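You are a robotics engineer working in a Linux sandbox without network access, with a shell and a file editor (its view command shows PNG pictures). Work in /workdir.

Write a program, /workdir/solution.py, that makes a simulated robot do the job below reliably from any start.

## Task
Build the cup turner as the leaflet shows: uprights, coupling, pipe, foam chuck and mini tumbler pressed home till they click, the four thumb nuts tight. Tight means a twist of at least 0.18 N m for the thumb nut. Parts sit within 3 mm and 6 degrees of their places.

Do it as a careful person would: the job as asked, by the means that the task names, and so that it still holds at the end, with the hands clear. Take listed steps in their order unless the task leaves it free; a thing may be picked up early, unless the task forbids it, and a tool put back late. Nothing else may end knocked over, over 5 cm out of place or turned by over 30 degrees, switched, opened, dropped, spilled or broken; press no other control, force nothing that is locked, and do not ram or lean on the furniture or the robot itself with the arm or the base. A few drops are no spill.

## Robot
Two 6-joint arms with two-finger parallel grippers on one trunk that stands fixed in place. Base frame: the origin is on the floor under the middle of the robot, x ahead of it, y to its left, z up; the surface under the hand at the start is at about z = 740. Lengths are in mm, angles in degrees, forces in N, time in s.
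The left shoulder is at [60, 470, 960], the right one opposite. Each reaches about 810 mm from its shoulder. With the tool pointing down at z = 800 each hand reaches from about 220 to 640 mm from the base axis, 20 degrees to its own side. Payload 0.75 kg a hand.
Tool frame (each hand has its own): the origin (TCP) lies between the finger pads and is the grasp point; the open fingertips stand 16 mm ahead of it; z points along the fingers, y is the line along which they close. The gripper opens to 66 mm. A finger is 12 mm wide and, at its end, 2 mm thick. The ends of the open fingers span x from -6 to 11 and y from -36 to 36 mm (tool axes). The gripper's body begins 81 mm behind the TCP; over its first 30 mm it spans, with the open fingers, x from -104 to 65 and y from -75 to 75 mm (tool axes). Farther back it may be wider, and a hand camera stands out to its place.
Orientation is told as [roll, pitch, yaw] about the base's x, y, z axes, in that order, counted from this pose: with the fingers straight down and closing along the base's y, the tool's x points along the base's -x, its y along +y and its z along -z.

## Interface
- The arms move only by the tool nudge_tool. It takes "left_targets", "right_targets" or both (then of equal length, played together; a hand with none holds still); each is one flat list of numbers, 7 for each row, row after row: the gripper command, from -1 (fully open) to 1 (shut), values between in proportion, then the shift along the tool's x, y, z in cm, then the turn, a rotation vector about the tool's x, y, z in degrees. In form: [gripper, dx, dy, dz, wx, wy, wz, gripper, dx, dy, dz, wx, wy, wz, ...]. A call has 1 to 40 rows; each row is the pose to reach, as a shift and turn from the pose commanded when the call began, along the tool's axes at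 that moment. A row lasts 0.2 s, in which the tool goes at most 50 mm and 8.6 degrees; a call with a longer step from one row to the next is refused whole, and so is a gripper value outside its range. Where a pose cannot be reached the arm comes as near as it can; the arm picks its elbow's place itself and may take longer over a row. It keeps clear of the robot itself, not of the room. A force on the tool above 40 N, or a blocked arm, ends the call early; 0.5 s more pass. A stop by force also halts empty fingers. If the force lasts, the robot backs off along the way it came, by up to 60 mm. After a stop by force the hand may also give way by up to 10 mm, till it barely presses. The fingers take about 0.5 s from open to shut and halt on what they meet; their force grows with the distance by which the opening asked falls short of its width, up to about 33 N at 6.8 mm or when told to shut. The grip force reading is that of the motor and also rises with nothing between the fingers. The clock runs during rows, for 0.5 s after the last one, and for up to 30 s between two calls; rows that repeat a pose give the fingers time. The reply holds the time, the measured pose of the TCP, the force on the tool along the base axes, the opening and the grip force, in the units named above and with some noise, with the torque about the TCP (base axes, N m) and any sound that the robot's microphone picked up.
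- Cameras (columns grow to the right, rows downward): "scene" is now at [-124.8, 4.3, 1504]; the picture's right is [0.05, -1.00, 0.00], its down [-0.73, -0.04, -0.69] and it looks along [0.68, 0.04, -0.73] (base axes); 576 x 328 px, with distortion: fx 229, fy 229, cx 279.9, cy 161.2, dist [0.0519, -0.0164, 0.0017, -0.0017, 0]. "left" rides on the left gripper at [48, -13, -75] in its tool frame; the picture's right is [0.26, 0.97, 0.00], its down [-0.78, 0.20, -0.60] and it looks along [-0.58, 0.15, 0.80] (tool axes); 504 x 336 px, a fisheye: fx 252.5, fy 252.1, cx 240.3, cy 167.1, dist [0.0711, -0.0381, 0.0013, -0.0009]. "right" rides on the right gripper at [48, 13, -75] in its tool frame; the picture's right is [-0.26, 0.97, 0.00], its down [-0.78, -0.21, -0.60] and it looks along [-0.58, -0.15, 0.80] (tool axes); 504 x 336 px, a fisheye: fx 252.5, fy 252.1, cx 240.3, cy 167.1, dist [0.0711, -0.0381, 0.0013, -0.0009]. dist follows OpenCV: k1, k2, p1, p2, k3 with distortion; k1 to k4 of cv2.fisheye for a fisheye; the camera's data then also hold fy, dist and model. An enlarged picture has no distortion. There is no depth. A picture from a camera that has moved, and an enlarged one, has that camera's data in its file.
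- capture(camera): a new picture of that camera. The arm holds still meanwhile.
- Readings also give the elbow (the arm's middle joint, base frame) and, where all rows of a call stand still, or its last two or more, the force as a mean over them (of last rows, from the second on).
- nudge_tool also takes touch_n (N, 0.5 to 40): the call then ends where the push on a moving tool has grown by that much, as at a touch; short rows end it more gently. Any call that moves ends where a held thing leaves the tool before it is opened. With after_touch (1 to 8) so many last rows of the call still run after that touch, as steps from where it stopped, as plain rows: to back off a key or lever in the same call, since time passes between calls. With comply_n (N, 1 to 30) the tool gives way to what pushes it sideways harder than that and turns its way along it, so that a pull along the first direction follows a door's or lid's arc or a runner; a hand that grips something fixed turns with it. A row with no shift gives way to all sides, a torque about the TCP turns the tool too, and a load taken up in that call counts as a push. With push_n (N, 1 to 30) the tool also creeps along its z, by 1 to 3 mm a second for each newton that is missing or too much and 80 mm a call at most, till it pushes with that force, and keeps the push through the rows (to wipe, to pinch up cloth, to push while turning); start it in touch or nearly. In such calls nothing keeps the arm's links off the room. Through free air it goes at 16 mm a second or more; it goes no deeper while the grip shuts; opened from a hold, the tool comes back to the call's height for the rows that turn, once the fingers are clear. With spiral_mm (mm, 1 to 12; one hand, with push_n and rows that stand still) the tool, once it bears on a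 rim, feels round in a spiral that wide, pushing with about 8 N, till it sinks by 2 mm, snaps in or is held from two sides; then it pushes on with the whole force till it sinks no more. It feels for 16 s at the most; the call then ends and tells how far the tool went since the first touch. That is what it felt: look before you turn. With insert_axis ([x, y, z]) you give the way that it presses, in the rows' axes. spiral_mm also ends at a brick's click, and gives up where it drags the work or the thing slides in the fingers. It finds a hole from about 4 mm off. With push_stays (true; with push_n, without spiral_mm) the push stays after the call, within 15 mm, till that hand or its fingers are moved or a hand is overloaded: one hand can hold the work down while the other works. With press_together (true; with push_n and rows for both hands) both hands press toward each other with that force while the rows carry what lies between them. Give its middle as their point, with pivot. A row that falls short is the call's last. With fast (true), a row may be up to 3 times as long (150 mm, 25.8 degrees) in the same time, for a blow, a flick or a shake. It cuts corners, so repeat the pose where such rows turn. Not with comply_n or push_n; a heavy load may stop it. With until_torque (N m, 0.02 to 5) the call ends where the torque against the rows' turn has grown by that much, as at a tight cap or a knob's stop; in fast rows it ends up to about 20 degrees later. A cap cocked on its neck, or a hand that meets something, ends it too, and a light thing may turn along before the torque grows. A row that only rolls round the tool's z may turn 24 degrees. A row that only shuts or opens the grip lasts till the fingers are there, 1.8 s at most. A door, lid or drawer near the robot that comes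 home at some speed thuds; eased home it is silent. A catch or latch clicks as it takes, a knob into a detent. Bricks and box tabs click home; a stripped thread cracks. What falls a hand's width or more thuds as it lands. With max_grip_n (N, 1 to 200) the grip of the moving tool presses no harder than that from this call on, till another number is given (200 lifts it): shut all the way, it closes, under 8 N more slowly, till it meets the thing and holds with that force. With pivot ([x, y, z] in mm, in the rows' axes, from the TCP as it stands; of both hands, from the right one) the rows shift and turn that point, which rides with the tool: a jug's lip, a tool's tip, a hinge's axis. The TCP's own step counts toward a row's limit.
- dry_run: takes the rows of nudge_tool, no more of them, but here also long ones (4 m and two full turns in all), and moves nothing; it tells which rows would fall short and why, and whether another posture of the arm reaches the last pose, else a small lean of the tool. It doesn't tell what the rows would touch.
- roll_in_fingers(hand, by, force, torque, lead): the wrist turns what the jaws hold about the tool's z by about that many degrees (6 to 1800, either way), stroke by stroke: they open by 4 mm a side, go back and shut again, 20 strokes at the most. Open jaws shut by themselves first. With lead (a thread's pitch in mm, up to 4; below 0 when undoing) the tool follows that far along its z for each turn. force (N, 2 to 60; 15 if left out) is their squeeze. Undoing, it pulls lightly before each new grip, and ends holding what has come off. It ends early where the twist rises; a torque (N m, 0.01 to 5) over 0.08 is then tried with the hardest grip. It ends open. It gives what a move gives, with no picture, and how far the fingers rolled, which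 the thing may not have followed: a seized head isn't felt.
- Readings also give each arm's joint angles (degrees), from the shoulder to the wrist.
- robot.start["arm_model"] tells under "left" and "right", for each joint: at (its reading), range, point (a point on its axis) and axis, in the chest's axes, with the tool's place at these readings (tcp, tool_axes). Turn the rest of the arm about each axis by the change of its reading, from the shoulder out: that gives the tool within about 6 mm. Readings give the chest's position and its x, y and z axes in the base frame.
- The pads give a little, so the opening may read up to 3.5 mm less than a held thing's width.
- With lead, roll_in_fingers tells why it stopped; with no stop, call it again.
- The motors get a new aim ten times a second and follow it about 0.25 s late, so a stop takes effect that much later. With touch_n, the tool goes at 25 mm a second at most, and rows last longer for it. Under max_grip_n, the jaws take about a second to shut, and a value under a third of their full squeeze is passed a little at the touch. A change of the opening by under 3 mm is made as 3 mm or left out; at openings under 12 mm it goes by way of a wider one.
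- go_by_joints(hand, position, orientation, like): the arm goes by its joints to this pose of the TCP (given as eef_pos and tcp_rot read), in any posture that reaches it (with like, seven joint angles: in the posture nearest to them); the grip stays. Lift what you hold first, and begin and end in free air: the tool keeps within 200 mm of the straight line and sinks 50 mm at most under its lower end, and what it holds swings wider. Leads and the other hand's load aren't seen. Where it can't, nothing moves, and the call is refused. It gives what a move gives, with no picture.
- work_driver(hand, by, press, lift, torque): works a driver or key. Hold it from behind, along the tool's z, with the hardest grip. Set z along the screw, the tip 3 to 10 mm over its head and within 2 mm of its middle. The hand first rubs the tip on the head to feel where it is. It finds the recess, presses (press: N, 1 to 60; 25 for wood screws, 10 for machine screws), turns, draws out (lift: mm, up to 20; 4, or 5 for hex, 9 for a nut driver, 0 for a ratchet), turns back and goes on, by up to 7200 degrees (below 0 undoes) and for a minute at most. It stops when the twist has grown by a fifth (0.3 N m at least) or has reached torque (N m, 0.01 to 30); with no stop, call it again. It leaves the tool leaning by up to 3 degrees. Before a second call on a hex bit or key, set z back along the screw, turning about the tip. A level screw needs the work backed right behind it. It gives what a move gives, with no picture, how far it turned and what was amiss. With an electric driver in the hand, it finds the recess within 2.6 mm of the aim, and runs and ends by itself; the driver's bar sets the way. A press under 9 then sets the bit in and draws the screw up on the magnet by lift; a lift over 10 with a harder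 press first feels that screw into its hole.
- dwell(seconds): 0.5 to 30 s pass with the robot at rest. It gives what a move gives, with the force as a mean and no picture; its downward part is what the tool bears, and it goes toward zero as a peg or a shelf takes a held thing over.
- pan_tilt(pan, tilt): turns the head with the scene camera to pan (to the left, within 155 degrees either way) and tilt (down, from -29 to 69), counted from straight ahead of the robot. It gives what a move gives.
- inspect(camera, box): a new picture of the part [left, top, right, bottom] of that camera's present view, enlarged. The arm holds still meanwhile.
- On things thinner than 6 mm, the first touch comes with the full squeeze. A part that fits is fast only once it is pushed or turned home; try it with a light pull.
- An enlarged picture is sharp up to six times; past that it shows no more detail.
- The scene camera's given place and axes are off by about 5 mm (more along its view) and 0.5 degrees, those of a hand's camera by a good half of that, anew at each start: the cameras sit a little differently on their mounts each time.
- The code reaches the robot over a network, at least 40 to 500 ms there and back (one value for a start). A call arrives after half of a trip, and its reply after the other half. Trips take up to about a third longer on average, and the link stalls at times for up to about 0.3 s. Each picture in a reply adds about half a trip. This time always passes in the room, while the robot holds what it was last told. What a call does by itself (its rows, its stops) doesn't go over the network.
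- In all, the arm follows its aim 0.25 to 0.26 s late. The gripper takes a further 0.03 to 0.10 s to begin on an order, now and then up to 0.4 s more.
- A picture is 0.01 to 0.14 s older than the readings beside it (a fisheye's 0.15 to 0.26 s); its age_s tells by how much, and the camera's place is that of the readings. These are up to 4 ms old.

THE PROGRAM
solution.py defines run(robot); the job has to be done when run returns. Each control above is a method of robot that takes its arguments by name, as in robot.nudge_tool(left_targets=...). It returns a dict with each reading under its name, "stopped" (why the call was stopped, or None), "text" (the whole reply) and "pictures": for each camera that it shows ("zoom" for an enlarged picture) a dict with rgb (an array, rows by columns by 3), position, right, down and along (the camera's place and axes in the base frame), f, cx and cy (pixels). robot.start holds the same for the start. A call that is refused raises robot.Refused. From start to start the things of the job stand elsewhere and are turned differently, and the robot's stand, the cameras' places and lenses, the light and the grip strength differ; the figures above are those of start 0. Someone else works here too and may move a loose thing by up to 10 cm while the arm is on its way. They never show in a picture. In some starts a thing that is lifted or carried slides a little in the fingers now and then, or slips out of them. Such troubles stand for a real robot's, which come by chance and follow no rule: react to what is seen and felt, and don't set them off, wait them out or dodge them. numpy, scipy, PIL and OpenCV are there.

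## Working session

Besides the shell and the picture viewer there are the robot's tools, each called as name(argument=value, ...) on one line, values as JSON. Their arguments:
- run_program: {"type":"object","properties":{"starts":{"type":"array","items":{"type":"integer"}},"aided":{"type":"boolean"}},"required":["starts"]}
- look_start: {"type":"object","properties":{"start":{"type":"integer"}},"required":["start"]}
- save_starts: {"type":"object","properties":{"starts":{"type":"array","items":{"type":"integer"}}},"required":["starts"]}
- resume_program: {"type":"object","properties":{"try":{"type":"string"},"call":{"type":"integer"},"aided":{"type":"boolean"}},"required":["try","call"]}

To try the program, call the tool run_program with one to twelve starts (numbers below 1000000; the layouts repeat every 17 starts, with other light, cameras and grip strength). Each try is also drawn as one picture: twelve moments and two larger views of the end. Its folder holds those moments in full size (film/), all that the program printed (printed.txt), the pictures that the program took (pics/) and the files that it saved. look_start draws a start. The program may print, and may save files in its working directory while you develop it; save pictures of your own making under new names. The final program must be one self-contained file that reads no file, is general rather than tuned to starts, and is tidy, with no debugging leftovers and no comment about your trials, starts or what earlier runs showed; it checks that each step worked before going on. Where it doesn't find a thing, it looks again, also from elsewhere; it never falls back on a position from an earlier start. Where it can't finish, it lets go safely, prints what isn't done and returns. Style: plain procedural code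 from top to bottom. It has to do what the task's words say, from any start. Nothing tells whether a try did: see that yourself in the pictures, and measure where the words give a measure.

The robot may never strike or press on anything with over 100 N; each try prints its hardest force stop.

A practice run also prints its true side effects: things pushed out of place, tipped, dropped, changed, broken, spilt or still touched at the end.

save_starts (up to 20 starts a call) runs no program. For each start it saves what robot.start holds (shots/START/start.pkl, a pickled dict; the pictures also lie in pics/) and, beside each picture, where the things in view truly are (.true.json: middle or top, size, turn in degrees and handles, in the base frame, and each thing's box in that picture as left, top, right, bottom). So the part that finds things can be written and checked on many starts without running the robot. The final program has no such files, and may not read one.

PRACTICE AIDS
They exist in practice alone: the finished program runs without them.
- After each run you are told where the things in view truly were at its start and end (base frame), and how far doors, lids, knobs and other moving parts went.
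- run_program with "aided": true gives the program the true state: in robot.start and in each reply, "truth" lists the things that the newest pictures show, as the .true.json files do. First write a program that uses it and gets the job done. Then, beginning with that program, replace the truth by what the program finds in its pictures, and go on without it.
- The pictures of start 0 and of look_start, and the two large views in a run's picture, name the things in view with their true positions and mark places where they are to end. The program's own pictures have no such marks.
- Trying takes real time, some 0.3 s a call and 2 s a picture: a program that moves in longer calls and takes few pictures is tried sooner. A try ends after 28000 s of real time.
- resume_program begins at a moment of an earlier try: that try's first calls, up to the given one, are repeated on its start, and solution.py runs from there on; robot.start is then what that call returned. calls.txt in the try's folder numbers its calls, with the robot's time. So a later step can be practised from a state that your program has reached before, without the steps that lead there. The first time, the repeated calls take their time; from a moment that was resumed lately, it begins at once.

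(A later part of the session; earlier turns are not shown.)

run_program(starts=[64,60,58,65], aided=true)

```text
start 64: the program ran to its end; ended at 2687 s after 1293 calls; force stops 0; side effects: none; picture: runs/043_start64/film.png
truly, at the start (base frame, mm): turner base middle [591.0, 186.0, 753.0], turned 148.0 degrees; motor clamp middle [576.0, 550.0, 767.0], turned -40.0 degrees; thick washer middle [473.0, 541.0, 760.0], turned 90.0 degrees; thick washer middle [473.0, 487.0, 760.0], turned 90.0 degrees; pipe clamp middle [565.0, 468.0, 760.0], turned -90.0 degrees; thick washer middle [473.0, 433.0, 760.0], turned 90.0 degrees; thick washer middle [473.0, 379.0, 760.0], turned 90.0 degrees; gear motor middle [685.0, 391.0, 777.0], turned 179.0 degrees; drip pan middle [550.0, -158.0, 758.0], turned -90.0 degrees; cord peg middle [551.0, -264.0, 786.0], turned 90.0 degrees; cord peg middle [551.0, -300.0, 786.0], turned 90.0 degrees; motor upright middle [685.0, 540.0, 823.0], turned -90.0 degrees; thumb nut middle [473.0, -58.0, 748.0], turned 154.0 degrees; thumb nut middle [410.0, -157.0, 748.0], turned 0.0 degrees; pipe upright middle [685.0, 468.0, 816.0], turned -90.0 degrees; thumb nut middle [481.0, -236.0, 762.0], turned 90.0 degrees
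truly, at the end (base frame, mm): turner base middle [451.0, 137.0, 753.0], turned -99.0 degrees; motor clamp middle [469.0, 260.0, 859.0], turned -99.0 degrees; thick washer middle [509.0, 255.0, 879.0], turned 65.0 degrees; thick washer middle [431.0, 267.0, 879.0], turned 87.0 degrees; pipe clamp middle [452.0, 146.0, 852.0], turned -98.0 degrees; thick washer middle [493.0, 139.0, 865.0], turned 80.0 degrees; thick washer middle [413.0, 151.0, 865.0], turned 79.0 degrees; gear motor middle [468.0, 251.0, 840.0], turned 168.0 degrees; drip pan middle [438.0, 55.0, 770.0], turned 81.0 degrees; cord peg middle [414.0, 210.0, 781.0], turned -85.0 degrees; motor upright middle [470.0, 261.0, 820.0], turned -99.0 degrees; thumb nut middle [509.0, 255.0, 888.0], turned -93.0 degrees; thumb nut middle [430.0, 267.0, 888.0], turned -37.0 degrees; pipe upright middle [452.0, 145.0, 813.0], turned -98.0 degrees; thumb nut middle [492.0, 139.0, 874.0], turned 84.0 degrees; thumb nut middle [413.0, 151.0, 874.0], turned 89.0 degrees
[181 444s] Setback: the motor upright is not where it was.
[547 1264s] Setback: the tumbler was not reached, as something is in the hand's way.
[627 1418s] Setback: no clear way was found.
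[705 1540s] Setback: the pipe is not home.
[960 2081s] Setback: no grip on the foam chuck leads to its place.
[1123 2383s] Setback: the tumbler did not go in.
[1156 2444s] Setback: the tumbler did not go in.
[1187 2500s] Setback: the tumbler did not go in.
[1287 2674s] Setback: the base is not where it was.
[1287 2674s] FAILED seat 19 tumbler it failed 4 times
END 1293 2686.7 owed 1 real 4645 cpu 565

start 60: the program ran to its end; ended at 36 s after 26 calls; force stops 0; side effects: none; picture: runs/043_start60/film.png
truly, at the start (base frame, mm): turner base middle [481.0, 89.0, 753.0], turned -15.0 degrees; motor clamp middle [428.0, 477.0, 764.0], turned -29.0 degrees; thick washer middle [323.0, 441.0, 760.0], turned 90.0 degrees; thick washer middle [323.0, 387.0, 760.0], turned 90.0 degrees; pipe clamp middle [415.0, 368.0, 760.0], turned -90.0 degrees; thick washer middle [323.0, 333.0, 760.0], turned 90.0 degrees; thick washer middle [323.0, 279.0, 760.0], turned 90.0 degrees; gear motor middle [535.0, 291.0, 777.0], turned 179.0 degrees; drip pan middle [424.0, -253.0, 758.0], turned -94.0 degrees; cord peg middle [416.0, -359.0, 786.0], turned 86.0 degrees; cord peg middle [414.0, -394.0, 786.0], turned 86.0 degrees; motor upright middle [535.0, 440.0, 823.0], turned -90.0 degrees; thumb nut middle [317.0, -182.0, 751.0], turned -63.0 degrees; thumb nut middle [313.0, -269.0, 753.0], turned 61.0 degrees; pipe upright middle [535.0, 368.0, 816.0], turned -90.0 degrees; thumb nut middle [303.0, -352.0, 754.0], turned -15.0 degrees
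truly, at the end (base frame, mm): turner base middle [481.0, 89.0, 753.0], turned -15.0 degrees; motor clamp middle [428.0, 477.0, 764.0], turned -29.0 degrees; thick washer middle [323.0, 441.0, 760.0], turned 90.0 degrees; thick washer middle [323.0, 387.0, 760.0], turned 90.0 degrees; pipe clamp middle [415.0, 368.0, 760.0], turned -90.0 degrees; thick washer middle [323.0, 333.0, 760.0], turned 90.0 degrees; thick washer middle [323.0, 279.0, 760.0], turned 90.0 degrees; gear motor middle [535.0, 291.0, 777.0], turned 179.0 degrees; drip pan middle [424.0, -253.0, 758.0], turned -94.0 degrees; cord peg middle [416.0, -359.0, 786.0], turned 86.0 degrees; cord peg middle [414.0, -394.0, 786.0], turned 86.0 degrees; motor upright middle [535.0, 440.0, 823.0], turned -90.0 degrees; thumb nut middle [317.0, -182.0, 751.0], turned -63.0 degrees; thumb nut middle [313.0, -269.0, 753.0], turned 61.0 degrees; pipe upright middle [535.0, 368.0, 816.0], turned -90.0 degrees; thumb nut middle [303.0, -352.0, 754.0], turned -15.0 degrees
[13 9s] Setback: the left tray was not found.
[26 23s] Setback: the left tray was not found.
[26 23s] Traceback (most recent call last):
  File "/workdir/dev.py", line 102, in drive
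    else: S.wake(robot); S.persist(S.survey,tries=2); save(S,0)
                         ~~~~~~~~~^^^^^^^^^^^^^^^^^^
  File "/workdir/runs/043_start60/core_used.py", line 2241, in persist
    raise Setback(f"it failed {tries} times")
core.Setback: it failed 2 times

END 26 23.1 owed 0 real 54 cpu 20

start 58: the program ran to its end; ended at 2089 s after 957 calls; force stops 5, the hardest at 53 N; side effects: none; picture: runs/043_start58/film.png
truly, at the start (base frame, mm): turner base middle [527.0, -2.0, 753.0], turned 63.0 degrees; motor clamp middle [529.0, 363.0, 767.0], turned -95.0 degrees; thick washer middle [423.0, 391.0, 760.0], turned 90.0 degrees; thick washer middle [423.0, 337.0, 760.0], turned 90.0 degrees; pipe clamp middle [515.0, 318.0, 760.0], turned -90.0 degrees; thick washer middle [423.0, 283.0, 760.0], turned 90.0 degrees; thick washer middle [423.0, 229.0, 760.0], turned 90.0 degrees; gear motor middle [635.0, 241.0, 777.0], turned 179.0 degrees; drip pan middle [497.0, -300.0, 758.0], turned -90.0 degrees; cord peg middle [497.0, -406.0, 786.0], turned 90.0 degrees; cord peg middle [497.0, -442.0, 786.0], turned 90.0 degrees; motor upright middle [641.0, 524.0, 756.0], turned -130.0 degrees; thumb nut middle [402.0, -237.0, 757.0], turned -40.0 degrees; thumb nut middle [442.0, -321.0, 759.0], turned -162.0 degrees; pipe upright middle [635.0, 318.0, 816.0], turned -90.0 degrees; thumb nut middle [398.0, -372.0, 757.0], turned 3.0 degrees
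truly, at the end (base frame, mm): turner base middle [408.0, -27.0, 751.0], turned -43.0 degrees; motor clamp middle [313.0, 58.0, 855.0], turned -43.0 degrees; thick washer middle [340.0, 87.0, 875.0], turned 154.0 degrees; thick washer middle [287.0, 29.0, 874.0], turned 137.0 degrees; pipe clamp middle [399.0, -21.0, 850.0], turned -43.0 degrees; thick washer middle [426.0, 8.0, 863.0], turned 78.0 degrees; thick washer middle [372.0, -51.0, 862.0], turned 128.0 degrees; gear motor middle [322.0, 51.0, 837.0], turned -131.0 degrees; drip pan middle [470.0, -83.0, 770.0], turned -43.0 degrees; cord peg middle [392.0, 53.0, 779.0], turned 142.0 degrees; cord peg middle [326.0, -17.0, 778.0], turned -175.0 degrees; motor upright middle [315.0, 58.0, 816.0], turned -43.0 degrees; thumb nut middle [340.0, 88.0, 885.0], turned 85.0 degrees; thumb nut middle [286.0, 29.0, 884.0], turned -101.0 degrees; pipe upright middle [401.0, -21.0, 811.0], turned -43.0 degrees; thumb nut middle [426.0, 8.0, 873.0], turned 84.0 degrees
[156 346s] Setback: the move was stopped: stopped in row 6 (left hand): the held thing left the tool; the commanded pose is now the measured one.
[398 831s] Setback: the base is not where it was.
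[707 1488s] Setback: the base is not where it was.
[733 1543s] Setback: the move was stopped: stopped in row 12 (left hand): the force on the tool passed its limit at 43 N (the readings are from after the stop); the commanded pose is now the measured one.
[740 1557s] Setback: the base is not where it was.
[777 1650s] Setback: the move was stopped: stopped in row 6 (left hand): the force on the tool passed its limit at 46 N (the readings are from after the stop); the commanded pose is now the measured one.
[784 1667s] Setback: the base is not where it was.
[784 1667s] FAILED seat 17 thumb nut it failed 4 times
[786 1672s] Setback: the base was not found.
[824 1761s] Setback: the move was stopped: stopped in row 6 (left hand): the force on the tool passed its limit at 46 N (the readings are from after the stop); the commanded pose is now the measured one.
[831 1778s] Setback: the base is not where it was.
[870 1872s] Setback: the move was stopped: stopped in row 6 (left hand): the force on the tool passed its limit at 49 N (the readings are from after the stop); the commanded pose is now the measured one.
[870 1872s] FAILED seat 18 foam chuck it failed 4 times
[876 1879s] Setback: the base is not where it was.
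[913 1973s] Setback: the move was stopped: stopped in row 6 (left hand): the force on the tool passed its limit at 53 N (the readings are from after the stop); the commanded pose is now the measured one.
[920 1990s] Setback: the base is not where it was.
[952 2077s] Setback: the base is not where it was.
[952 2077s] FAILED seat 19 tumbler it failed 4 times
END 957 2088.7 owed 0 real 3075 cpu 488

start 65: the program ran to its end; ended at 2625 s after 1020 calls; force stops 0; side effects: kit nut on the floor; picture: runs/043_start65/film.png
truly, at the start (base frame, mm): turner base middle [562.0, -108.0, 753.0], turned -90.0 degrees; motor clamp middle [457.0, 385.0, 764.0], turned -141.0 degrees; thick washer middle [373.0, 341.0, 760.0], turned 90.0 degrees; thick washer middle [373.0, 287.0, 760.0], turned 90.0 degrees; pipe clamp middle [318.0, 304.0, 750.0], turned -1.0 degrees; thick washer middle [373.0, 233.0, 760.0], turned 90.0 degrees; gear motor middle [585.0, 191.0, 777.0], turned 179.0 degrees; drip pan middle [462.0, -365.0, 758.0], turned -92.0 degrees; cord peg middle [458.0, -471.0, 786.0], turned 88.0 degrees; cord peg middle [457.0, -507.0, 786.0], turned 88.0 degrees; motor upright middle [644.0, 353.0, 823.0], turned 11.0 degrees; thumb nut middle [363.0, -287.0, 749.0], turned -59.0 degrees; thumb nut middle [392.0, -385.0, 762.0], turned 88.0 degrees; pipe upright middle [585.0, 268.0, 816.0], turned -90.0 degrees; thumb nut middle [372.0, -443.0, 758.0], turned -134.0 degrees; thumb nut middle [373.0, -340.0, 757.0], turned -92.0 degrees
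truly, at the end (base frame, mm): turner base middle [367.0, -122.0, 753.0], turned -90.0 degrees; motor clamp middle [366.0, 4.0, 859.0], turned 90.0 degrees; thick washer middle [407.0, 3.0, 879.0], turned 120.0 degrees; thick washer middle [328.0, 3.0, 879.0], turned 92.0 degrees; pipe clamp middle [366.0, -114.0, 852.0], turned 90.0 degrees; thick washer middle [407.0, -113.0, 865.0], turned 3.0 degrees; thick washer middle [327.0, -113.0, 865.0], turned 105.0 degrees; gear motor middle [367.0, -6.0, 840.0], turned -180.0 degrees; drip pan middle [365.0, -207.0, 770.0], turned -90.0 degrees; cord peg middle [415.0, -56.0, 781.0], turned 121.0 degrees; cord peg middle [319.0, -56.0, 781.0], turned 149.0 degrees; motor upright middle [367.0, 3.0, 820.0], turned 90.0 degrees; thumb nut middle [407.0, 3.0, 888.0], turned -87.0 degrees; thumb nut middle [-978.0, -730.0, 8.0], turned 42.0 degrees; pipe upright middle [367.0, -114.0, 813.0], turned -90.0 degrees; thumb nut middle [407.0, -114.0, 874.0], turned 141.0 degrees
[300 612s] Setback: the thumb nut is not where it was.
[331 703s] Setback: the thumb nut is not where it was.
[358 798s] Setback: the thumb nut is not where it was.
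[445 1026s] Setback: the thumb nut is not where it was.
[800 1847s] Setback: the thumb nut was missed by the fingers.
[860 2142s] Setback: the thumb nut is not where it was.
[918 2429s] Setback: no grip on the thumb nut leads to its place.
[932 2460s] Setback: no grip on the thumb nut leads to its place.
[932 2460s] FAILED seat 17 thumb nut it failed 4 times
END 1020 2625.1 owed 0 real 4218 cpu 1095
```

```bash
cd /workdir; cat runs/043_start60/log.txt; cat src/h_survey.py
```

```text
[8 9s]   #1 search base scene sc 0.60 su 5 ov 0.15 [473.   84.8 758.2] up [0.0, 0.0, 1.0] 2.4s
[9 9s]   #2 search base scene sc 0.18 su 0 ov 0.15 [869.6 139.9 752.5] up [0.0, 0.0, 1.0] 2.5s
[11 9s]   #3 search leaflet scene sc 0.23 su 3 ov 0.25 [1180.5 -518.5  868.7] up [0.0, 0.0, 1.0] 0.7s
[12 9s]   #4 search leaflet scene sc 0.91 su 10 ov 0.44 [811.   53.6 872.2] up [-0.0, 0.0, 1.0] 0.6s
[13 9s]   #5 search left tray scene sc 0.28 su 2 ov -0.01 [383.8 358.6 757.3] up [-0.0, 0.0, 1.0] 1.2s
[13 9s] PRINT Setback: the left tray was not found.
[19 23s]   #6 search base scene sc 0.20 su 0 ov 0.11 [824.2 130.7 754. ] up [0.0, 0.0, 1.0] 1.9s
[20 23s]   #7 search base scene sc 0.51 su 4 ov 0.09 [472.8  84.8 758.5] up [0.0, 0.0, 1.0] 2.0s
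[22 23s]   #8 search leaflet scene sc 0.34 su 0 ov 0.21 [1177.8 -427.   870.3] up [0.0, -0.0, 1.0] 0.7s
[23 23s]   #9 search leaflet scene sc 0.47 su 1 ov 0.05 [808.4  79.6 869.3] up [-0.0, 0.0, 1.0] 0.6s
[24 23s]   #10 search left tray scene sc 0.08 su 0 ov 0.02 [753.6 597.6 752.9] up [0.0, 0.0, 1.0] 1.3s
[25 23s]   #11 search left tray scene sc 0.28 su 2 ov 0.00 [384.  358.9 756.7] up [-0.0, 0.0, 1.0] 1.3s
[26 23s]   #12 search left tray scene sc 0.08 su 0 ov -0.00 [331.4 826.9 753.7] up [0.0, 0.0, 1.0] 1.1s
[26 23s] PRINT Setback: the left tray was not found.
[26 23s] PRINT Traceback (most recent call last):
  File "/workdir/dev.py", line 102, in drive
    else: S.wake(robot); S.persist(S.survey,tries=2); save(S,0)
                         ~~~~~~~~~^^^^^^^^^^^^^^^^^^
  File "/workdir/runs/043_start60/core_used.py", line 2241, in persist
    raise Setback(f"it failed {tries} times")
core.Setback: it failed 2 times



# ---------------------------------------------------------------- survey and calibration

def new_thing(kind, place=None):
    world["things"].append(dict(kind=kind, pose=place, doubt=doubt_of(8, 3), sure=True, lost=False, misses=[], failed=[], cornered=0))
    return world["things"][-1]


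def the(kind):
    return next(thing for thing in world["things"] if thing["kind"] == kind)


def wake(robot):
    """Takes over the robot's data and draws both hands back."""
    pictures = robot.start["pictures"]
    world.update(robot=robot, lenses=pictures, table=740.0, front=200.0, wall=700.0, things=[], surveyed=[], clicks=0, pops=0)
    world["table shade"] = {}
    for hand in HANDS:
        arms[hand] = dict(offsets=np.zeros(6), friction=np.array([0.14, 0.24, 0.42, 0.15, 0.2, 0.2]), grip=-1.0, held=None, gripped=56,
                          mount=inverse(read_pose(robot.start, hand)) @ camera_pose(pictures[hand]))
    take_readings(robot.start)
    for hand in HANDS:
        forget_aim(hand)
    for hand in HANDS:
        park(hand)
    take_readings(robot.pan_tilt(pan=0, tilt=50))
    world["scene"] = camera_pose(robot.capture(camera="scene")["pictures"]["scene"])


def survey_table():
    """Finds the table's colour and edges, the leaflet, the base and the trays."""
    views = table_views()
    shade = shades(views[1]["rgb"]).reshape(-1, 3)
    world["table shade"] = dict(scene=np.median(shade[shade[:, 0] < np.percentile(shade[:, 0], 35)], 0))
    grid = np.stack(np.meshgrid(np.arange(150, 600, 2.0), np.arange(-200, 200, 4.0), [world["table"]], indexing="ij"), -1)[:, :, 0]
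    pixels = project(views[1], grid)
    bare = (sample(likeness(views[1], "table"), pixels) * in_picture(views[1], pixels)).mean(1)
    world["front"] = grid[np.argmax(cv2.blur(bare, (1, 9)) > 0.5 * bare.max()), 0, 0]
    find(new_thing("base"), views)
    find(new_thing("leaflet"), [snap("scene", around(np.array([800, 100, world["table"] + 100]), 450))])
    trays = [new_thing(kind) for kind in TRAYS]
    for tray, view in zip(trays, views[::2]):
        find(tray, [view])
        if heading(tray["pose"]) > 0:
            tray["pose"] = tray["pose"] @ turn(Z, 180)
    world["wall"] = middle_of(trays[0])[1] + 340


LANDMARKS = ("base", *TRAYS)
SPREADS = np.r_[([0.8] * 3 + [2.5] * 3 + [2.5] * 3 + [0.3] * 3) * 2, [6] * 3, [0.5] * 3, [20, 20, 5] * 3, 1]


def adopt(x, given):
    """Takes x as the errors in what was given: joint readings, cameras' places, landmarks' places and the table's height."""
    for k, hand in enumerate(HANDS):
        arms[hand].update(offsets=x[12 * k:12 * k + 6], mount=given[hand] @ from_vector(x[12 * k + 6:12 * k + 12]))
    world.update(scene=given["scene"] @ from_vector(x[24:30]), table=given["table"] + x[-1])
    for kind, step in zip(LANDMARKS, x[30:39].reshape(3, 3)):
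        the(kind)["pose"] = shift(*(given[kind][:2, 3] + step[:2]), world["table"]) @ turn(Z, heading(given[kind]) + step[2])


def expected_pose(sighting):
    """Where the calibration puts what was sighted, in the frame of its view."""
    camera = sighting["view"]["name"]
    tool = None if camera == "scene" else arm_poses(camera, sighting["read"] + arms[camera]["offsets"])[0]
    eye = world["scene"] if camera == "scene" else tool @ arms[camera]["mount"]
    return sighting["view"]["camera"] @ inverse(eye) @ (tool if sighting["kind"] == "fingers" else the(sighting["kind"])["pose"])


def measure(sighting, doubt):
    expected = expected_pose(sighting)
    fit = fit_near([sighting["view"]], sighting["model"], expected, doubt)
    floor = doubt_of(0.1, 0.1) if sighting["kind"] == "fingers" else doubt_of(0.4, 0.12 if sighting["kind"] == "base" else 0.3)
    evidence = np.linalg.inv(fit["doubt"] + floor) * np.clip((fit["score"] - 0.3) / 0.4, 0.001, 1) ** 3
    sighting.update(pose=fit["pose"], score=fit["score"], weight=np.linalg.cholesky(evidence).T)


def adjust(x, given, sightings):
    """The errors that explain the sightings best; sightings that disagree with the rest count less."""
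    def misfits(x):
        adopt(x, given)
        return np.array([s["weight"] @ step_between(s["pose"], expected_pose(s), s["model"]["middle"]) for s in sightings])

    miss = misfits(x)
    rates = np.stack([misfits(x + 0.01 * nudge) - miss for nudge in np.diag(SPREADS)], -1).reshape(-1, len(x)) / 0.01
    for tolerance in (300, 100, 30, 15, 8, 5, 4, 4):
        weight = np.repeat(1 / (1 + (norm(miss) / tolerance) ** 2), 6)
        x = x - SPREADS * np.linalg.solve(rates.T @ (rates * weight[:, None]) + np.eye(len(x)), rates.T @ (weight * miss.ravel()) + x / SPREADS)
        miss = misfits(x)
    return x


def calibrate():
    """Looks at the fingers, the base and the trays from postures that differ as much as possible, and solves for the errors."""
    given = dict(scene=world["scene"], table=world["table"], **{hand: arms[hand]["mount"] for hand in HANDS},
                 **{kind: the(kind)["pose"] for kind in LANDMARKS})
    models = {kind: group([(MODELS[part], T) for part, T in [(kind, np.eye(4)), *TRAYS.get(kind, ())] if part != "thumb nut"]) for kind in LANDMARKS}
    x, sightings = np.zeros(len(SPREADS)), []
    for kind in LANDMARKS:
        view = snap("scene", outline_of(models[kind], the(kind)["pose"], 10))
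        sightings.append(dict(view=view, kind=kind, model=models[kind]))
        measure(sightings[-1], doubt_of(8, 2))
    for hand in HANDS:
        postures, bare = [joints(hand)], []
        for kind, away in (("base", 330), ("base", 280), ("base", 330), ("base", 280), (hand + " tray", 380)):
            T, q = viewpoints(hand, middle_of(the(kind)), away, 70)
            novelty = norm((q[:, None] - postures) * [1, 1, 1, 1, 1, 0.3]).min(1) - 0.12 * np.abs(q - joints(hand)).max(1)
            travel(hand, T[np.argmax(novelty - 1e3 * (T[:, 2, 3] < world["table"] + 190))], 60)
            postures.append(joints(hand))
            view = snap(hand, around(apply(tool_pose(hand) @ arms[hand]["mount"], 100 * Z), 80))
            sightings += [dict(view=view, read=arms[hand]["read"], kind="fingers", model=fingers(arms[hand]["opening"])),
                          dict(view=aimed_at(view, the(kind)), read=arms[hand]["read"], kind=kind, model=models[kind])]
            measure(sightings[-2], doubt_of(4, 0.4))
            measure(sightings[-1], doubt_of(18, 3.5) if len(postures) < 4 else doubt_of(9, 1.5))
            x = adjust(x, given, sightings)
            bare.append(shade_around(view, the(kind)))
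        world["table shade"][hand] = np.median(np.vstack(bare), 0)
        park(hand)
    for sighting in sightings:
        if sighting["kind"] != "fingers":
            measure(sighting, doubt_of(4, 1))
    adjust(x, given, sightings)
    for kind in LANDMARKS:
        the(kind)["doubt"] = doubt_of((1, 1, 0.3), (0.1, 0.1, 0.3))


def survey_parts():
    """Checks each part's place on its tray, and looks over the table for those that are not there."""
    for tray, stock in TRAYS.items():
        parts = [new_thing(kind, the(tray)["pose"] @ place) for kind, place in stock]
        view = snap("scene", np.vstack([apply(part["pose"], MODELS[part["kind"]]["corners"]) for part in parts + [the(tray)]]))
        for part in parts:
            model = MODELS[part["kind"]]
            fit = fit_near([aimed_at(view, part)], model, part["pose"], doubt_of((2, 2, 0.5), (0.5, 0.5, 2)))
            tint = likeness(view, part["kind"])[silhouette(view, model, fit["pose"]) > 0].mean()
            part.update(pose=fit["pose"], doubt=fit["doubt"] + doubt_of((2, 2, 0.3), (0.5, 0.5, 1)), sure=part["kind"] != "thumb nut",
                        lost=fit["score"] + 0.3 * min(tint, 0.5) < (0.23 if part["kind"] == "coupling" else 0.42))
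    find_lost()
    world["surveyed"] = table_views()


def check_tray(tray):
    """Looks whether a tray has moved; what lies on it has moved along."""
    model, before = MODELS[tray["kind"]], tray["pose"]
    view = aimed_at(snap("scene", outline_of(model, before, 20)), tray)
    fit = fit_near([view], model, before, doubt_of((6, 6, 0.3), (0.1, 0.1, 2)))
    if fit["score"] < 0.3:
        fit = search(view, tray, middle_of(tray), 110, fit)
    after = min(level(fit["pose"]) @ symmetries(tray["kind"]), key=lambda T: abs(wrapped(heading(T) - heading(before))))
    if fit["score"] > 0.3 and norm(step_between(before, after, np.zeros(3)) * [1, 1, 0, 0, 0, 2]) > 4:
        for thing in standing_things(*mounted()):
            if np.all(np.abs(apply(inverse(before), middle_of(thing))[:2]) < model["high"][:2]):
                thing["pose"] = after @ inverse(before) @ thing["pose"]


def find_lost():
    """Looks for the things that are lost, the largest first. Those that aren't found stay lost."""
    lost = sorted((thing for thing in world["things"] if thing["lost"]), key=lambda thing: -MODELS[thing["kind"]]["radius"])
    views = table_views() if lost else []
    for thing in lost:
        thing.pop("way out", None)
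        with contextlib.suppress(Lost):
            find(thing, views, hand_views(middle_of(thing)))
        for hand in HANDS:
            park(hand)
```

```bash
cd /workdir; cat src/g_look.py
```

```text
# ---------------------------------------------------------------- finding things

# Colours against the table's: log red / green, log blue / green and log brightness, as middle and spread.
WOOD, PLAIN = ((0.28, -0.23, -0.2), (0.13, 0.13, 0.5)), (0.11, 0.06)
COLOURS = {
    "leaflet": ((*PLAIN, 0.3), (0.06, 0.06, 0.15)), "base": ((0.2, -0.14, 0.1), (0.08, 0.11, 0.3)),
    "left tray": ((0.09, 0.1, -0.55), (0.05, 0.05, 0.22)), "right tray": ((0.09, 0.1, -0.55), (0.05, 0.05, 0.22)),
    "motor upright": WOOD, "pipe upright": WOOD, "motor clamp": WOOD, "pipe clamp": WOOD,
    "cord peg": ((0.33, 0.03, -0.75), (0.14, 0.09, 0.35)), "drip pan": ((-0.26, 0.55, -0.4), (0.17, 0.2, 0.5)),
    "motor": ((0.07, 0, -0.45), (0.07, 0.07, 0.42)), "washer": ((*PLAIN, 0.1), (0.05, 0.05, 0.3)),
    "thumb nut": ((0.85, 0.08, -0.4), (0.33, 0.16, 0.5)), "coupling": ((0.33, -0.35, -0.55), (0.13, 0.22, 0.4)),
    "pipe": ((*PLAIN, 0.2), (0.05, 0.05, 0.25)), "foam chuck": ((-0.22, -0.68, -0.3), (0.17, 0.25, 0.5)),
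    "tumbler": ((0.5, 0.31, -0.1), (0.26, 0.16, 0.45)), "table": ((0, 0, -0.1), (0.05, 0.06, 0.4)),
}


NO_FIT = dict(score=0.0, surprise=0.0)


def shades(rgb):
    level = np.log(rgb + 8)
    return np.stack([level[..., 0] - level[..., 1], level[..., 2] - level[..., 1], level.mean(-1)], -1)


def likeness(view, kind):
    """How much each pixel has the colour of a kind of thing."""
    middle, spread = COLOURS[kind]
    return np.exp(-0.5 * norm((shades(view["rgb"]) - world["table shade"][view["name"]] - middle) / spread) ** 3 / 1.7).astype(np.float32)


def snap(camera, points):
    """A view of the part of a camera's picture that holds the points."""
    lens = world["lenses"][camera]
    eye = world["scene"] if camera == "scene" else tool_pose(camera) @ arms[camera]["mount"]
    local = apply(inverse(eye), points)
    angle = np.radians(np.minimum(angle_between(local, Z), 60))[:, None]
    pixels = unit(local[:, :2]) * lens["f"] * (np.tan(angle) if camera == "scene" else angle * (1 + 0.05 * angle ** 2))
    size = np.array(lens["rgb"].shape[1::-1])
    low, high = (np.clip(corner + [lens["cx"], lens["cy"]], 0, size) for corner in (pixels.min(0), pixels.max(0)))
    shape = size / size[1] if camera == "scene" else np.ones(2)
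    half = shape * np.clip(((high - low) / shape).max() / 2 + 3, size[1] / 11, size[1] / 2)
    centre = np.clip((low + high) / 2, half, size - half)
    reply = listen(world["robot"].inspect(camera=camera, box=[int(v) for v in np.r_[centre - half, centre + half]]))
    return dict(prepare(reply["pictures"]["zoom"], eye), name=camera)


def around(point, radius):
    return point + radius * np.r_[np.eye(3), -np.eye(3)]


def outline_of(model, T, slack):
    return np.vstack([around(point, slack) for point in apply(T, model["corners"])])


def aimed_at(view, *targets):
    """The view with what may stand between the camera and its targets: the grippers and the other things."""
    covers = []
    for hand in HANDS:
        if hand == view["name"] or in_view(view, PALM, tool_pose(hand)) or in_view(view, FINGERS[0], tool_pose(hand)):
            covers += [(fingers(arms[hand]["opening"]), tool_pose(hand), 0.8)] + [(PALM, tool_pose(hand), 3)] * (hand != view["name"])
    for thing in world["things"]:
        if thing["pose"] is not None and not any(thing is target for target in targets) and in_view(view, MODELS[thing["kind"]], thing["pose"]):
            covers.append((MODELS[thing["kind"]], thing["pose"], -0.9))
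    return dict(view, covers=covers)


def in_view(view, model, T):
    pixels = project(view, apply(T, model["corners"]))
    return np.all(pixels.max(0) > 0) and np.all(pixels.min(0) < view["size"])


def shade_around(view, thing):
    """The table's shades in a ring round a thing."""
    ring = apply(thing["pose"], np.c_[arc((0, 0), 1, 0, 357, 120) * (MODELS[thing["kind"]]["high"][:2] * 1.2 + 30), np.zeros(120)])
    for model, place, _ in aimed_at(view)["covers"]:
        ring = ring[~hidden_by(model, place, ring, view["camera"][:3, 3], 2)]
    pixels = project(view, ring)
    column, row = pixels[in_picture(view, pixels)].astype(int).T
    return shades(view["rgb"][row, column])


def silhouette(view, model, T):
    mask, points = np.zeros(view["size"][::-1], np.uint8), apply(T, model["hull"])
    pixels = np.clip(project(view, points), -3000, 3000)[apply(inverse(view["camera"]), points)[:, 2] > 20]
    return cv2.fillConvexPoly(mask, cv2.convexHull(np.round(pixels).astype(np.int32)), 1) if len(pixels) else mask


def reach_of(doubt):
    """How far off a thing may be."""
    return 2.5 * np.sqrt(np.linalg.eigvalsh(doubt[:3, :3])[-1])


def fit_near(views, model, T, doubt):
    """The best fit of a model that is within its doubt of pose T."""
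    reach, middle, starts = reach_of(doubt), apply(T, model["middle"]), [T]
    for view in views:
        steps = np.random.default_rng(0).multivariate_normal(np.zeros(6), doubt, 12)
        sight = middle - view["camera"][:3, 3]
        steps[:, :3] = np.outer(steps[:, :3] @ unit(sight), unit(sight))
        change = (np.radians(norm(steps[:, 3:])) + norm(steps[:, :3]) / norm(sight)).mean() * model["radius"] * view["f"] / norm(sight)
        tries = [T, *moved(T, middle, np.stack([steps, -steps])[:, :int(change / 1.5)].reshape(-1, 6))] if change > 3 else [T]
        hits = [hit for guess in tries for hit in best_shifts(view, model, guess, reach, blur=2.5)]
        starts += [start for _, start in sorted(hits, key=lambda hit: -hit[0])[:4 // len(views)]]
    best = max((refine(views, model, T, doubt, start) for start in starts), key=merit)
    return max(best, refine(views, model, T, doubt, best["pose"], (6, 5, 4, 3, 2, 1.3, 1, 1)), key=merit)


def merit(fit):
    return fit["score"] - 0.004 * fit["surprise"] + 0.4 * fit.get("overlap", 0)


def mounted():
    return [thing for thing in world["things"] if "on base" in thing]


def model_of(thing):
    """A thing's model; that of the base takes in all that is on it."""
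    if thing["kind"] != "base":
        return MODELS[thing["kind"]]
    return group([(MODELS["base"], np.eye(4))] + [(MODELS[part["kind"]], part["on base"]) for part in mounted()])


def put(thing, T):
    """Notes where a thing is, or with None that this is not known."""
    thing["pose"] = T
    for part in mounted() if thing["kind"] == "base" else []:
        part["pose"] = None if T is None else T @ part["on base"]


def rest_orientations(kind, step, rests):
    """The ways a kind of thing can lie, at headings some degrees apart."""
    found = []
    for up in rests:
        turns = SYMMETRY.get(kind, 1) if up[:2] == (0, 0) else 1
        headings = np.arange(-30, 31, step) if kind == "leaflet" else np.arange(0, 360 / turns, step) if turns < ROUND else [0]
        found += [turn(Z, a) @ aligning(np.array(up, float), Z) for a in headings]
    return found


def let_down(kind, T, way):
    """Pose T, slid along a way till the thing lies on top of the build, or on the base, a tray or the table."""
    model = MODELS[kind]
    supports = [thing for thing in standing_things() if kind not in ("base", "leaflet", *TRAYS)]
    foot = np.r_[apply(T, model["middle"])[:2], apply(T, model["hull"])[:, 2].min()]
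    offsets = np.outer(world["table"] + np.arange(150, -0.1, -0.5) - foot[2], way / way[2])
    build = [thing for thing in supports if "on base" in thing]
    met = offsets[gaps(foot + offsets, 0, build, 2, False) < 0]
    if len(met) and gaps(apply(T, SKINS[kind]) + met[0] + 1.5 * Z, 0, build, 2, False).min() > 0:
        return shift(met[0]) @ T
    grounds = [thing for thing in supports if thing["kind"] in ("base", *TRAYS)]
    touching = gaps(apply(T, SKINS[kind]) + offsets[-61:, None], 0, grounds, 2, False).min(1) < 0.1
    return shift(offsets[touching.argmax() - 61 if touching.any() else -1]) @ T


def with_colour(fit, view, model, tint):
    """A fit, also judged by how well its outline parts the tinted pixels from the rest."""
    inside = silhouette(view, model, fit["pose"])
    rim = cv2.dilate(inside, np.ones((2 * int(0.1 * np.sqrt(inside.sum())) + 3,) * 2)) - inside
    within, without = ((tint * mask).sum() / (mask.sum() + 1) for mask in (inside, rim))
    return dict(fit, score=fit["score"] * min(1, 0.5 + 1.5 * within), overlap=within - without)


def search(view, thing, spot, reach, *fits):
    """The best fit of a thing lying in any way near a spot, or of the fits given. The best is also tried end for end."""
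    kind, model, view, tint = thing["kind"], model_of(thing), aimed_at(view, thing), unexplained(view, thing)
    per_mm = view["f"] / apply(inverse(view["camera"]), spot)[2]
    tinted = dict(view, edges=view["edges"] * cv2.dilate(tint, np.ones((7, 7)))[..., None], blurred={}, covers=())
    step, blur = np.clip(600 / model["radius"], 5, 15), max(2, round(0.035 * model["radius"] * per_mm))
    hits, fits = [], [with_colour(fit, view, model, tint) for fit in fits]
    for R in rest_orientations(kind, step, RESTS[kind] + LEANS.get(kind, [])):
        T = let_down(kind, shift(spot) @ R @ shift(-MODELS[kind]["middle"]), unit(spot - view["camera"][:3, 3]))
        hits += best_shifts(tinted, model, T, reach, 1, blur)
    tilt = np.clip(400 / model["radius"] - 2, 0.3, 12)
    starts = [T for _, T in sorted(hits, key=lambda hit: -hit[0])[:12]]
    for _ in range(2):
        for T in starts:
            T = let_down(kind, T, unit(apply(T, MODELS[kind]["middle"]) - view["camera"][:3, 3]))
            fit = refine([view], model, T, doubt_of((8, 8, 3), (tilt, tilt, step)), None, (7, 5, 4, 3, 2, 1.5, 1, 1))
            fits.append(with_colour(fit, view, model, tint))
        starts = [turn(Z, 180, apply(fit["pose"], MODELS[kind]["middle"])) @ fit["pose"] for fit in sorted(fits, key=merit)[-1:]]
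    return max(fits, key=merit, default=NO_FIT)


def unexplained(view, thing):
    """Which pixels have a thing's colour and belong to nothing else of a like colour."""
    tint = likeness(view, thing["kind"])
    for s in SIDES if view["name"] in HANDS else ():
        finger = dict(hull=finger_section(s, 0) + finger_section(s, 72))
        tint *= 1 - silhouette(view, finger, tool_pose(view["name"]) @ shift(0, s * arms[view["name"]]["opening"] / 2, 0))
    for known in standing_things(thing):
        (ours, our_spread), (theirs, their_spread) = COLOURS[thing["kind"]], COLOURS[known["kind"]]
        alike = norm(np.subtract(ours, theirs) / np.add(our_spread, their_spread)) < 1.5
        if known["kind"] not in TRAYS and (alike or "on base" not in known):
            mask = cv2.dilate(silhouette(view, MODELS[known["kind"]], known["pose"]), np.ones((3, 3)))
            tint[mask > 0] *= 0.5 if known["kind"] == "base" and thing["kind"] not in TRAYS else 0
    return tint


def table_views():
    """Views of the whole table. Their novelty is high near edges that were not there at the end of the survey."""
    views = [snap("scene", np.array([(x, y + s * 270, world["table"]) for x in (world["front"] + 20, world["front"] + 560) for s in SIDES]))
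             for y in (440, 0, -440)]
    for view, earlier in zip(views, world["surveyed"]):
        fresh = (norm(view["edges"]) > 0.6) & (cv2.dilate(norm(earlier["edges"]), np.ones((5, 5))) < 0.3)
        view["novelty"] = 0.12 + np.minimum(15 * cv2.GaussianBlur(fresh.astype(np.float32), (0, 0), 4), 1)
    return views


def colour_spots(views, thing):
    """Places on the table where a thing's colour gathers, the likeliest first."""
    model, cell = MODELS[thing["kind"]], 3.0
    grid = np.stack(np.meshgrid(np.arange(world["front"], 1150 if thing["kind"] == "leaflet" else world["front"] + 520, cell), np.arange(-1300, 0, cell) + world["wall"],
                                [world["table"] + (model["middle"][2] if len(RESTS[thing["kind"]]) == 1 else 15)], indexing="ij"), -1)[:, :, 0]
    tint = np.zeros(grid.shape[:2], np.float32)
    for view in views:
        pixels = project(view, grid)
        tint = np.maximum(tint, sample(unexplained(view, thing) * view.get("novelty", 1), pixels) * in_picture(view, pixels))
    width = 0.4 * model["radius"] / cell
    tint = cv2.GaussianBlur(tint, (0, 0), width) - 0.7 * cv2.GaussianBlur(tint, (0, 0), 3 * width)
    peaks = (tint >= cv2.dilate(tint, np.ones((2 * int(width) + 7,) * 2))) & (tint > 0.25 * tint.max())
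    return grid[peaks][np.argsort(-tint[peaks])]


def misses_near(thing, point):
    """How often a thing was not there when a hand came for it near a point."""
    return sum(norm((point - miss)[:2]) < 25 for miss in thing["misses"])


def best_find(thing, views, first=()):
    """The best fit of a thing at some first spots, and at those that have its colour in some views."""
    radius, best = MODELS[thing["kind"]]["radius"], NO_FIT
    for spot in [*first, *colour_spots(views, thing)[:6]]:
        fit = search(snap(views[0]["name"], around(spot, radius + 30)), thing, spot, 0.4 * radius + 15)
        if fit["score"]:
            sight = np.r_[unit(spot - views[0]["camera"][:3, 3]), 0, 0, 0]
            fit["doubt"] = fit["doubt"] + 12 ** 2 * np.outer(sight, sight)
            fit["surprise"] += 40 * (misses_near(thing, apply(fit["pose"], MODELS[thing["kind"]]["middle"])) // 2)
        best = max(best, fit, key=merit)
        if merit(best) > 0.7:
            break
    return best


def hand_views(point):
    """Views from the free hands: of a point, and then of the rest of the table."""
    for place in [point, *([world["front"] + 170, y, world["table"]] for y in (130, -130, 400, -400))]:
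        hand = HANDS[int(place[1] < 0)]
        T, q = viewpoints(hand, place, 330, 50)
        if len(T) and not arms[hand]["held"]:
            travel(hand, T[np.argmin(angle_between((T @ arms[hand]["mount"])[:, :3, 2], -Z) + np.abs(q - joints(hand)).max(1) / 10)], 40)
            yield snap(hand, around(place, 300))
            park(hand)


def find(thing, views, also=()):
    """Looks over the whole table for a thing; as long as it is in doubt, also in further views."""
    last = thing["pose"]
    put(thing, None)
    best = best_find(thing, views, [] if last is None else [apply(let_down(thing["kind"], last, -Z), MODELS[thing["kind"]]["middle"])])
    for view in also if merit(best) < 0.5 else ():
        best = max(best, best_find(thing, [view]), key=merit)
        if merit(best) > 0.55:
            break
    if best["score"] < 0.3:
        put(thing, last)
        raise Lost(f"the {thing['kind']} was not found", thing)
    put(thing, best["pose"])
    thing.update(doubt=best["doubt"] + doubt_of((3, 3, 2), 1), sure=False, lost=False)
```

```bash
cd /workdir; ls runs/043_start60 runs/043_start60/ov runs/043_start60/pics | head -80; cat tools/mont.py; python3 tools/mont.py /tmp/m.jpg 2 0.9 runs/043_start60/ov/001.jpg runs/043_start60/ov/005.jpg runs/043_start60/ov/011.jpg runs/043_start60/ov/010.jpg
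```

```text
runs/043_start60:
__pycache__
calls.txt
core_used.py
film
film.png
log.txt
ov
pics
printed.txt
solution.py

runs/043_start60/ov:
001.jpg
001.pkl
002.jpg
002.pkl
003.jpg
003.pkl
004.jpg
004.pkl
005.jpg
005.pkl
006.jpg
006.pkl
007.jpg
007.pkl
008.jpg
008.pkl
009.jpg
009.pkl
010.jpg
010.pkl
011.jpg
011.pkl
012.jpg
012.pkl

runs/043_start60/pics:
000_left.json
000_left.png
000_right.json
000_right.png
000_scene.json
000_scene.png
005_scene.json
005_scene.png
006_zoom.json
006_zoom.png
007_zoom.json
007_zoom.png
008_zoom.json
008_zoom.png
009_zoom.json
009_zoom.png
010_zoom.json
010_zoom.png
011_zoom.json
011_zoom.png
013_zoom.json
013_zoom.png
014_zoom.json
014_zoom.png
015_zoom.json
015_zoom.png
019_zoom.json
019_zoom.png
020_zoom.json
020_zoom.png
021_zoom.json
021_zoom.png
022_zoom.json
022_zoom.png
023_zoom.json
023_zoom.png
025_zoom.json
025_zoom.png
026_zoom.json
026_zoom.png
027_zoom.json
import sys,cv2,numpy as np
# mont.py out cols scale files...
out,cols,sc=sys.argv[1],int(sys.argv[2]),float(sys.argv[3])
ims=[cv2.imread(f) for f in sys.argv[4:]]
ims=[cv2.resize(i,None,fx=sc,fy=sc,interpolation=cv2.INTER_CUBIC if sc>1 else cv2.INTER_AREA) for i in ims]
for i,f in zip(ims,sys.argv[4:]): cv2.putText(i,f.split('/')[-1][:-4],(3,12),0,0.4,(0,255,255),1)
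h=max(i.shape[0] for i in ims);w=max(i.shape[1] for i in ims)
rows=(len(ims)+cols-1)//cols
m=np.zeros((rows*h,cols*w,3),np.uint8)
for k,i in enumerate(ims): m[k//cols*h:k//cols*h+i.shape[0],k%cols*w:k%cols*w+i.shape[1]]=i
cv2.imwrite(out,m)
```

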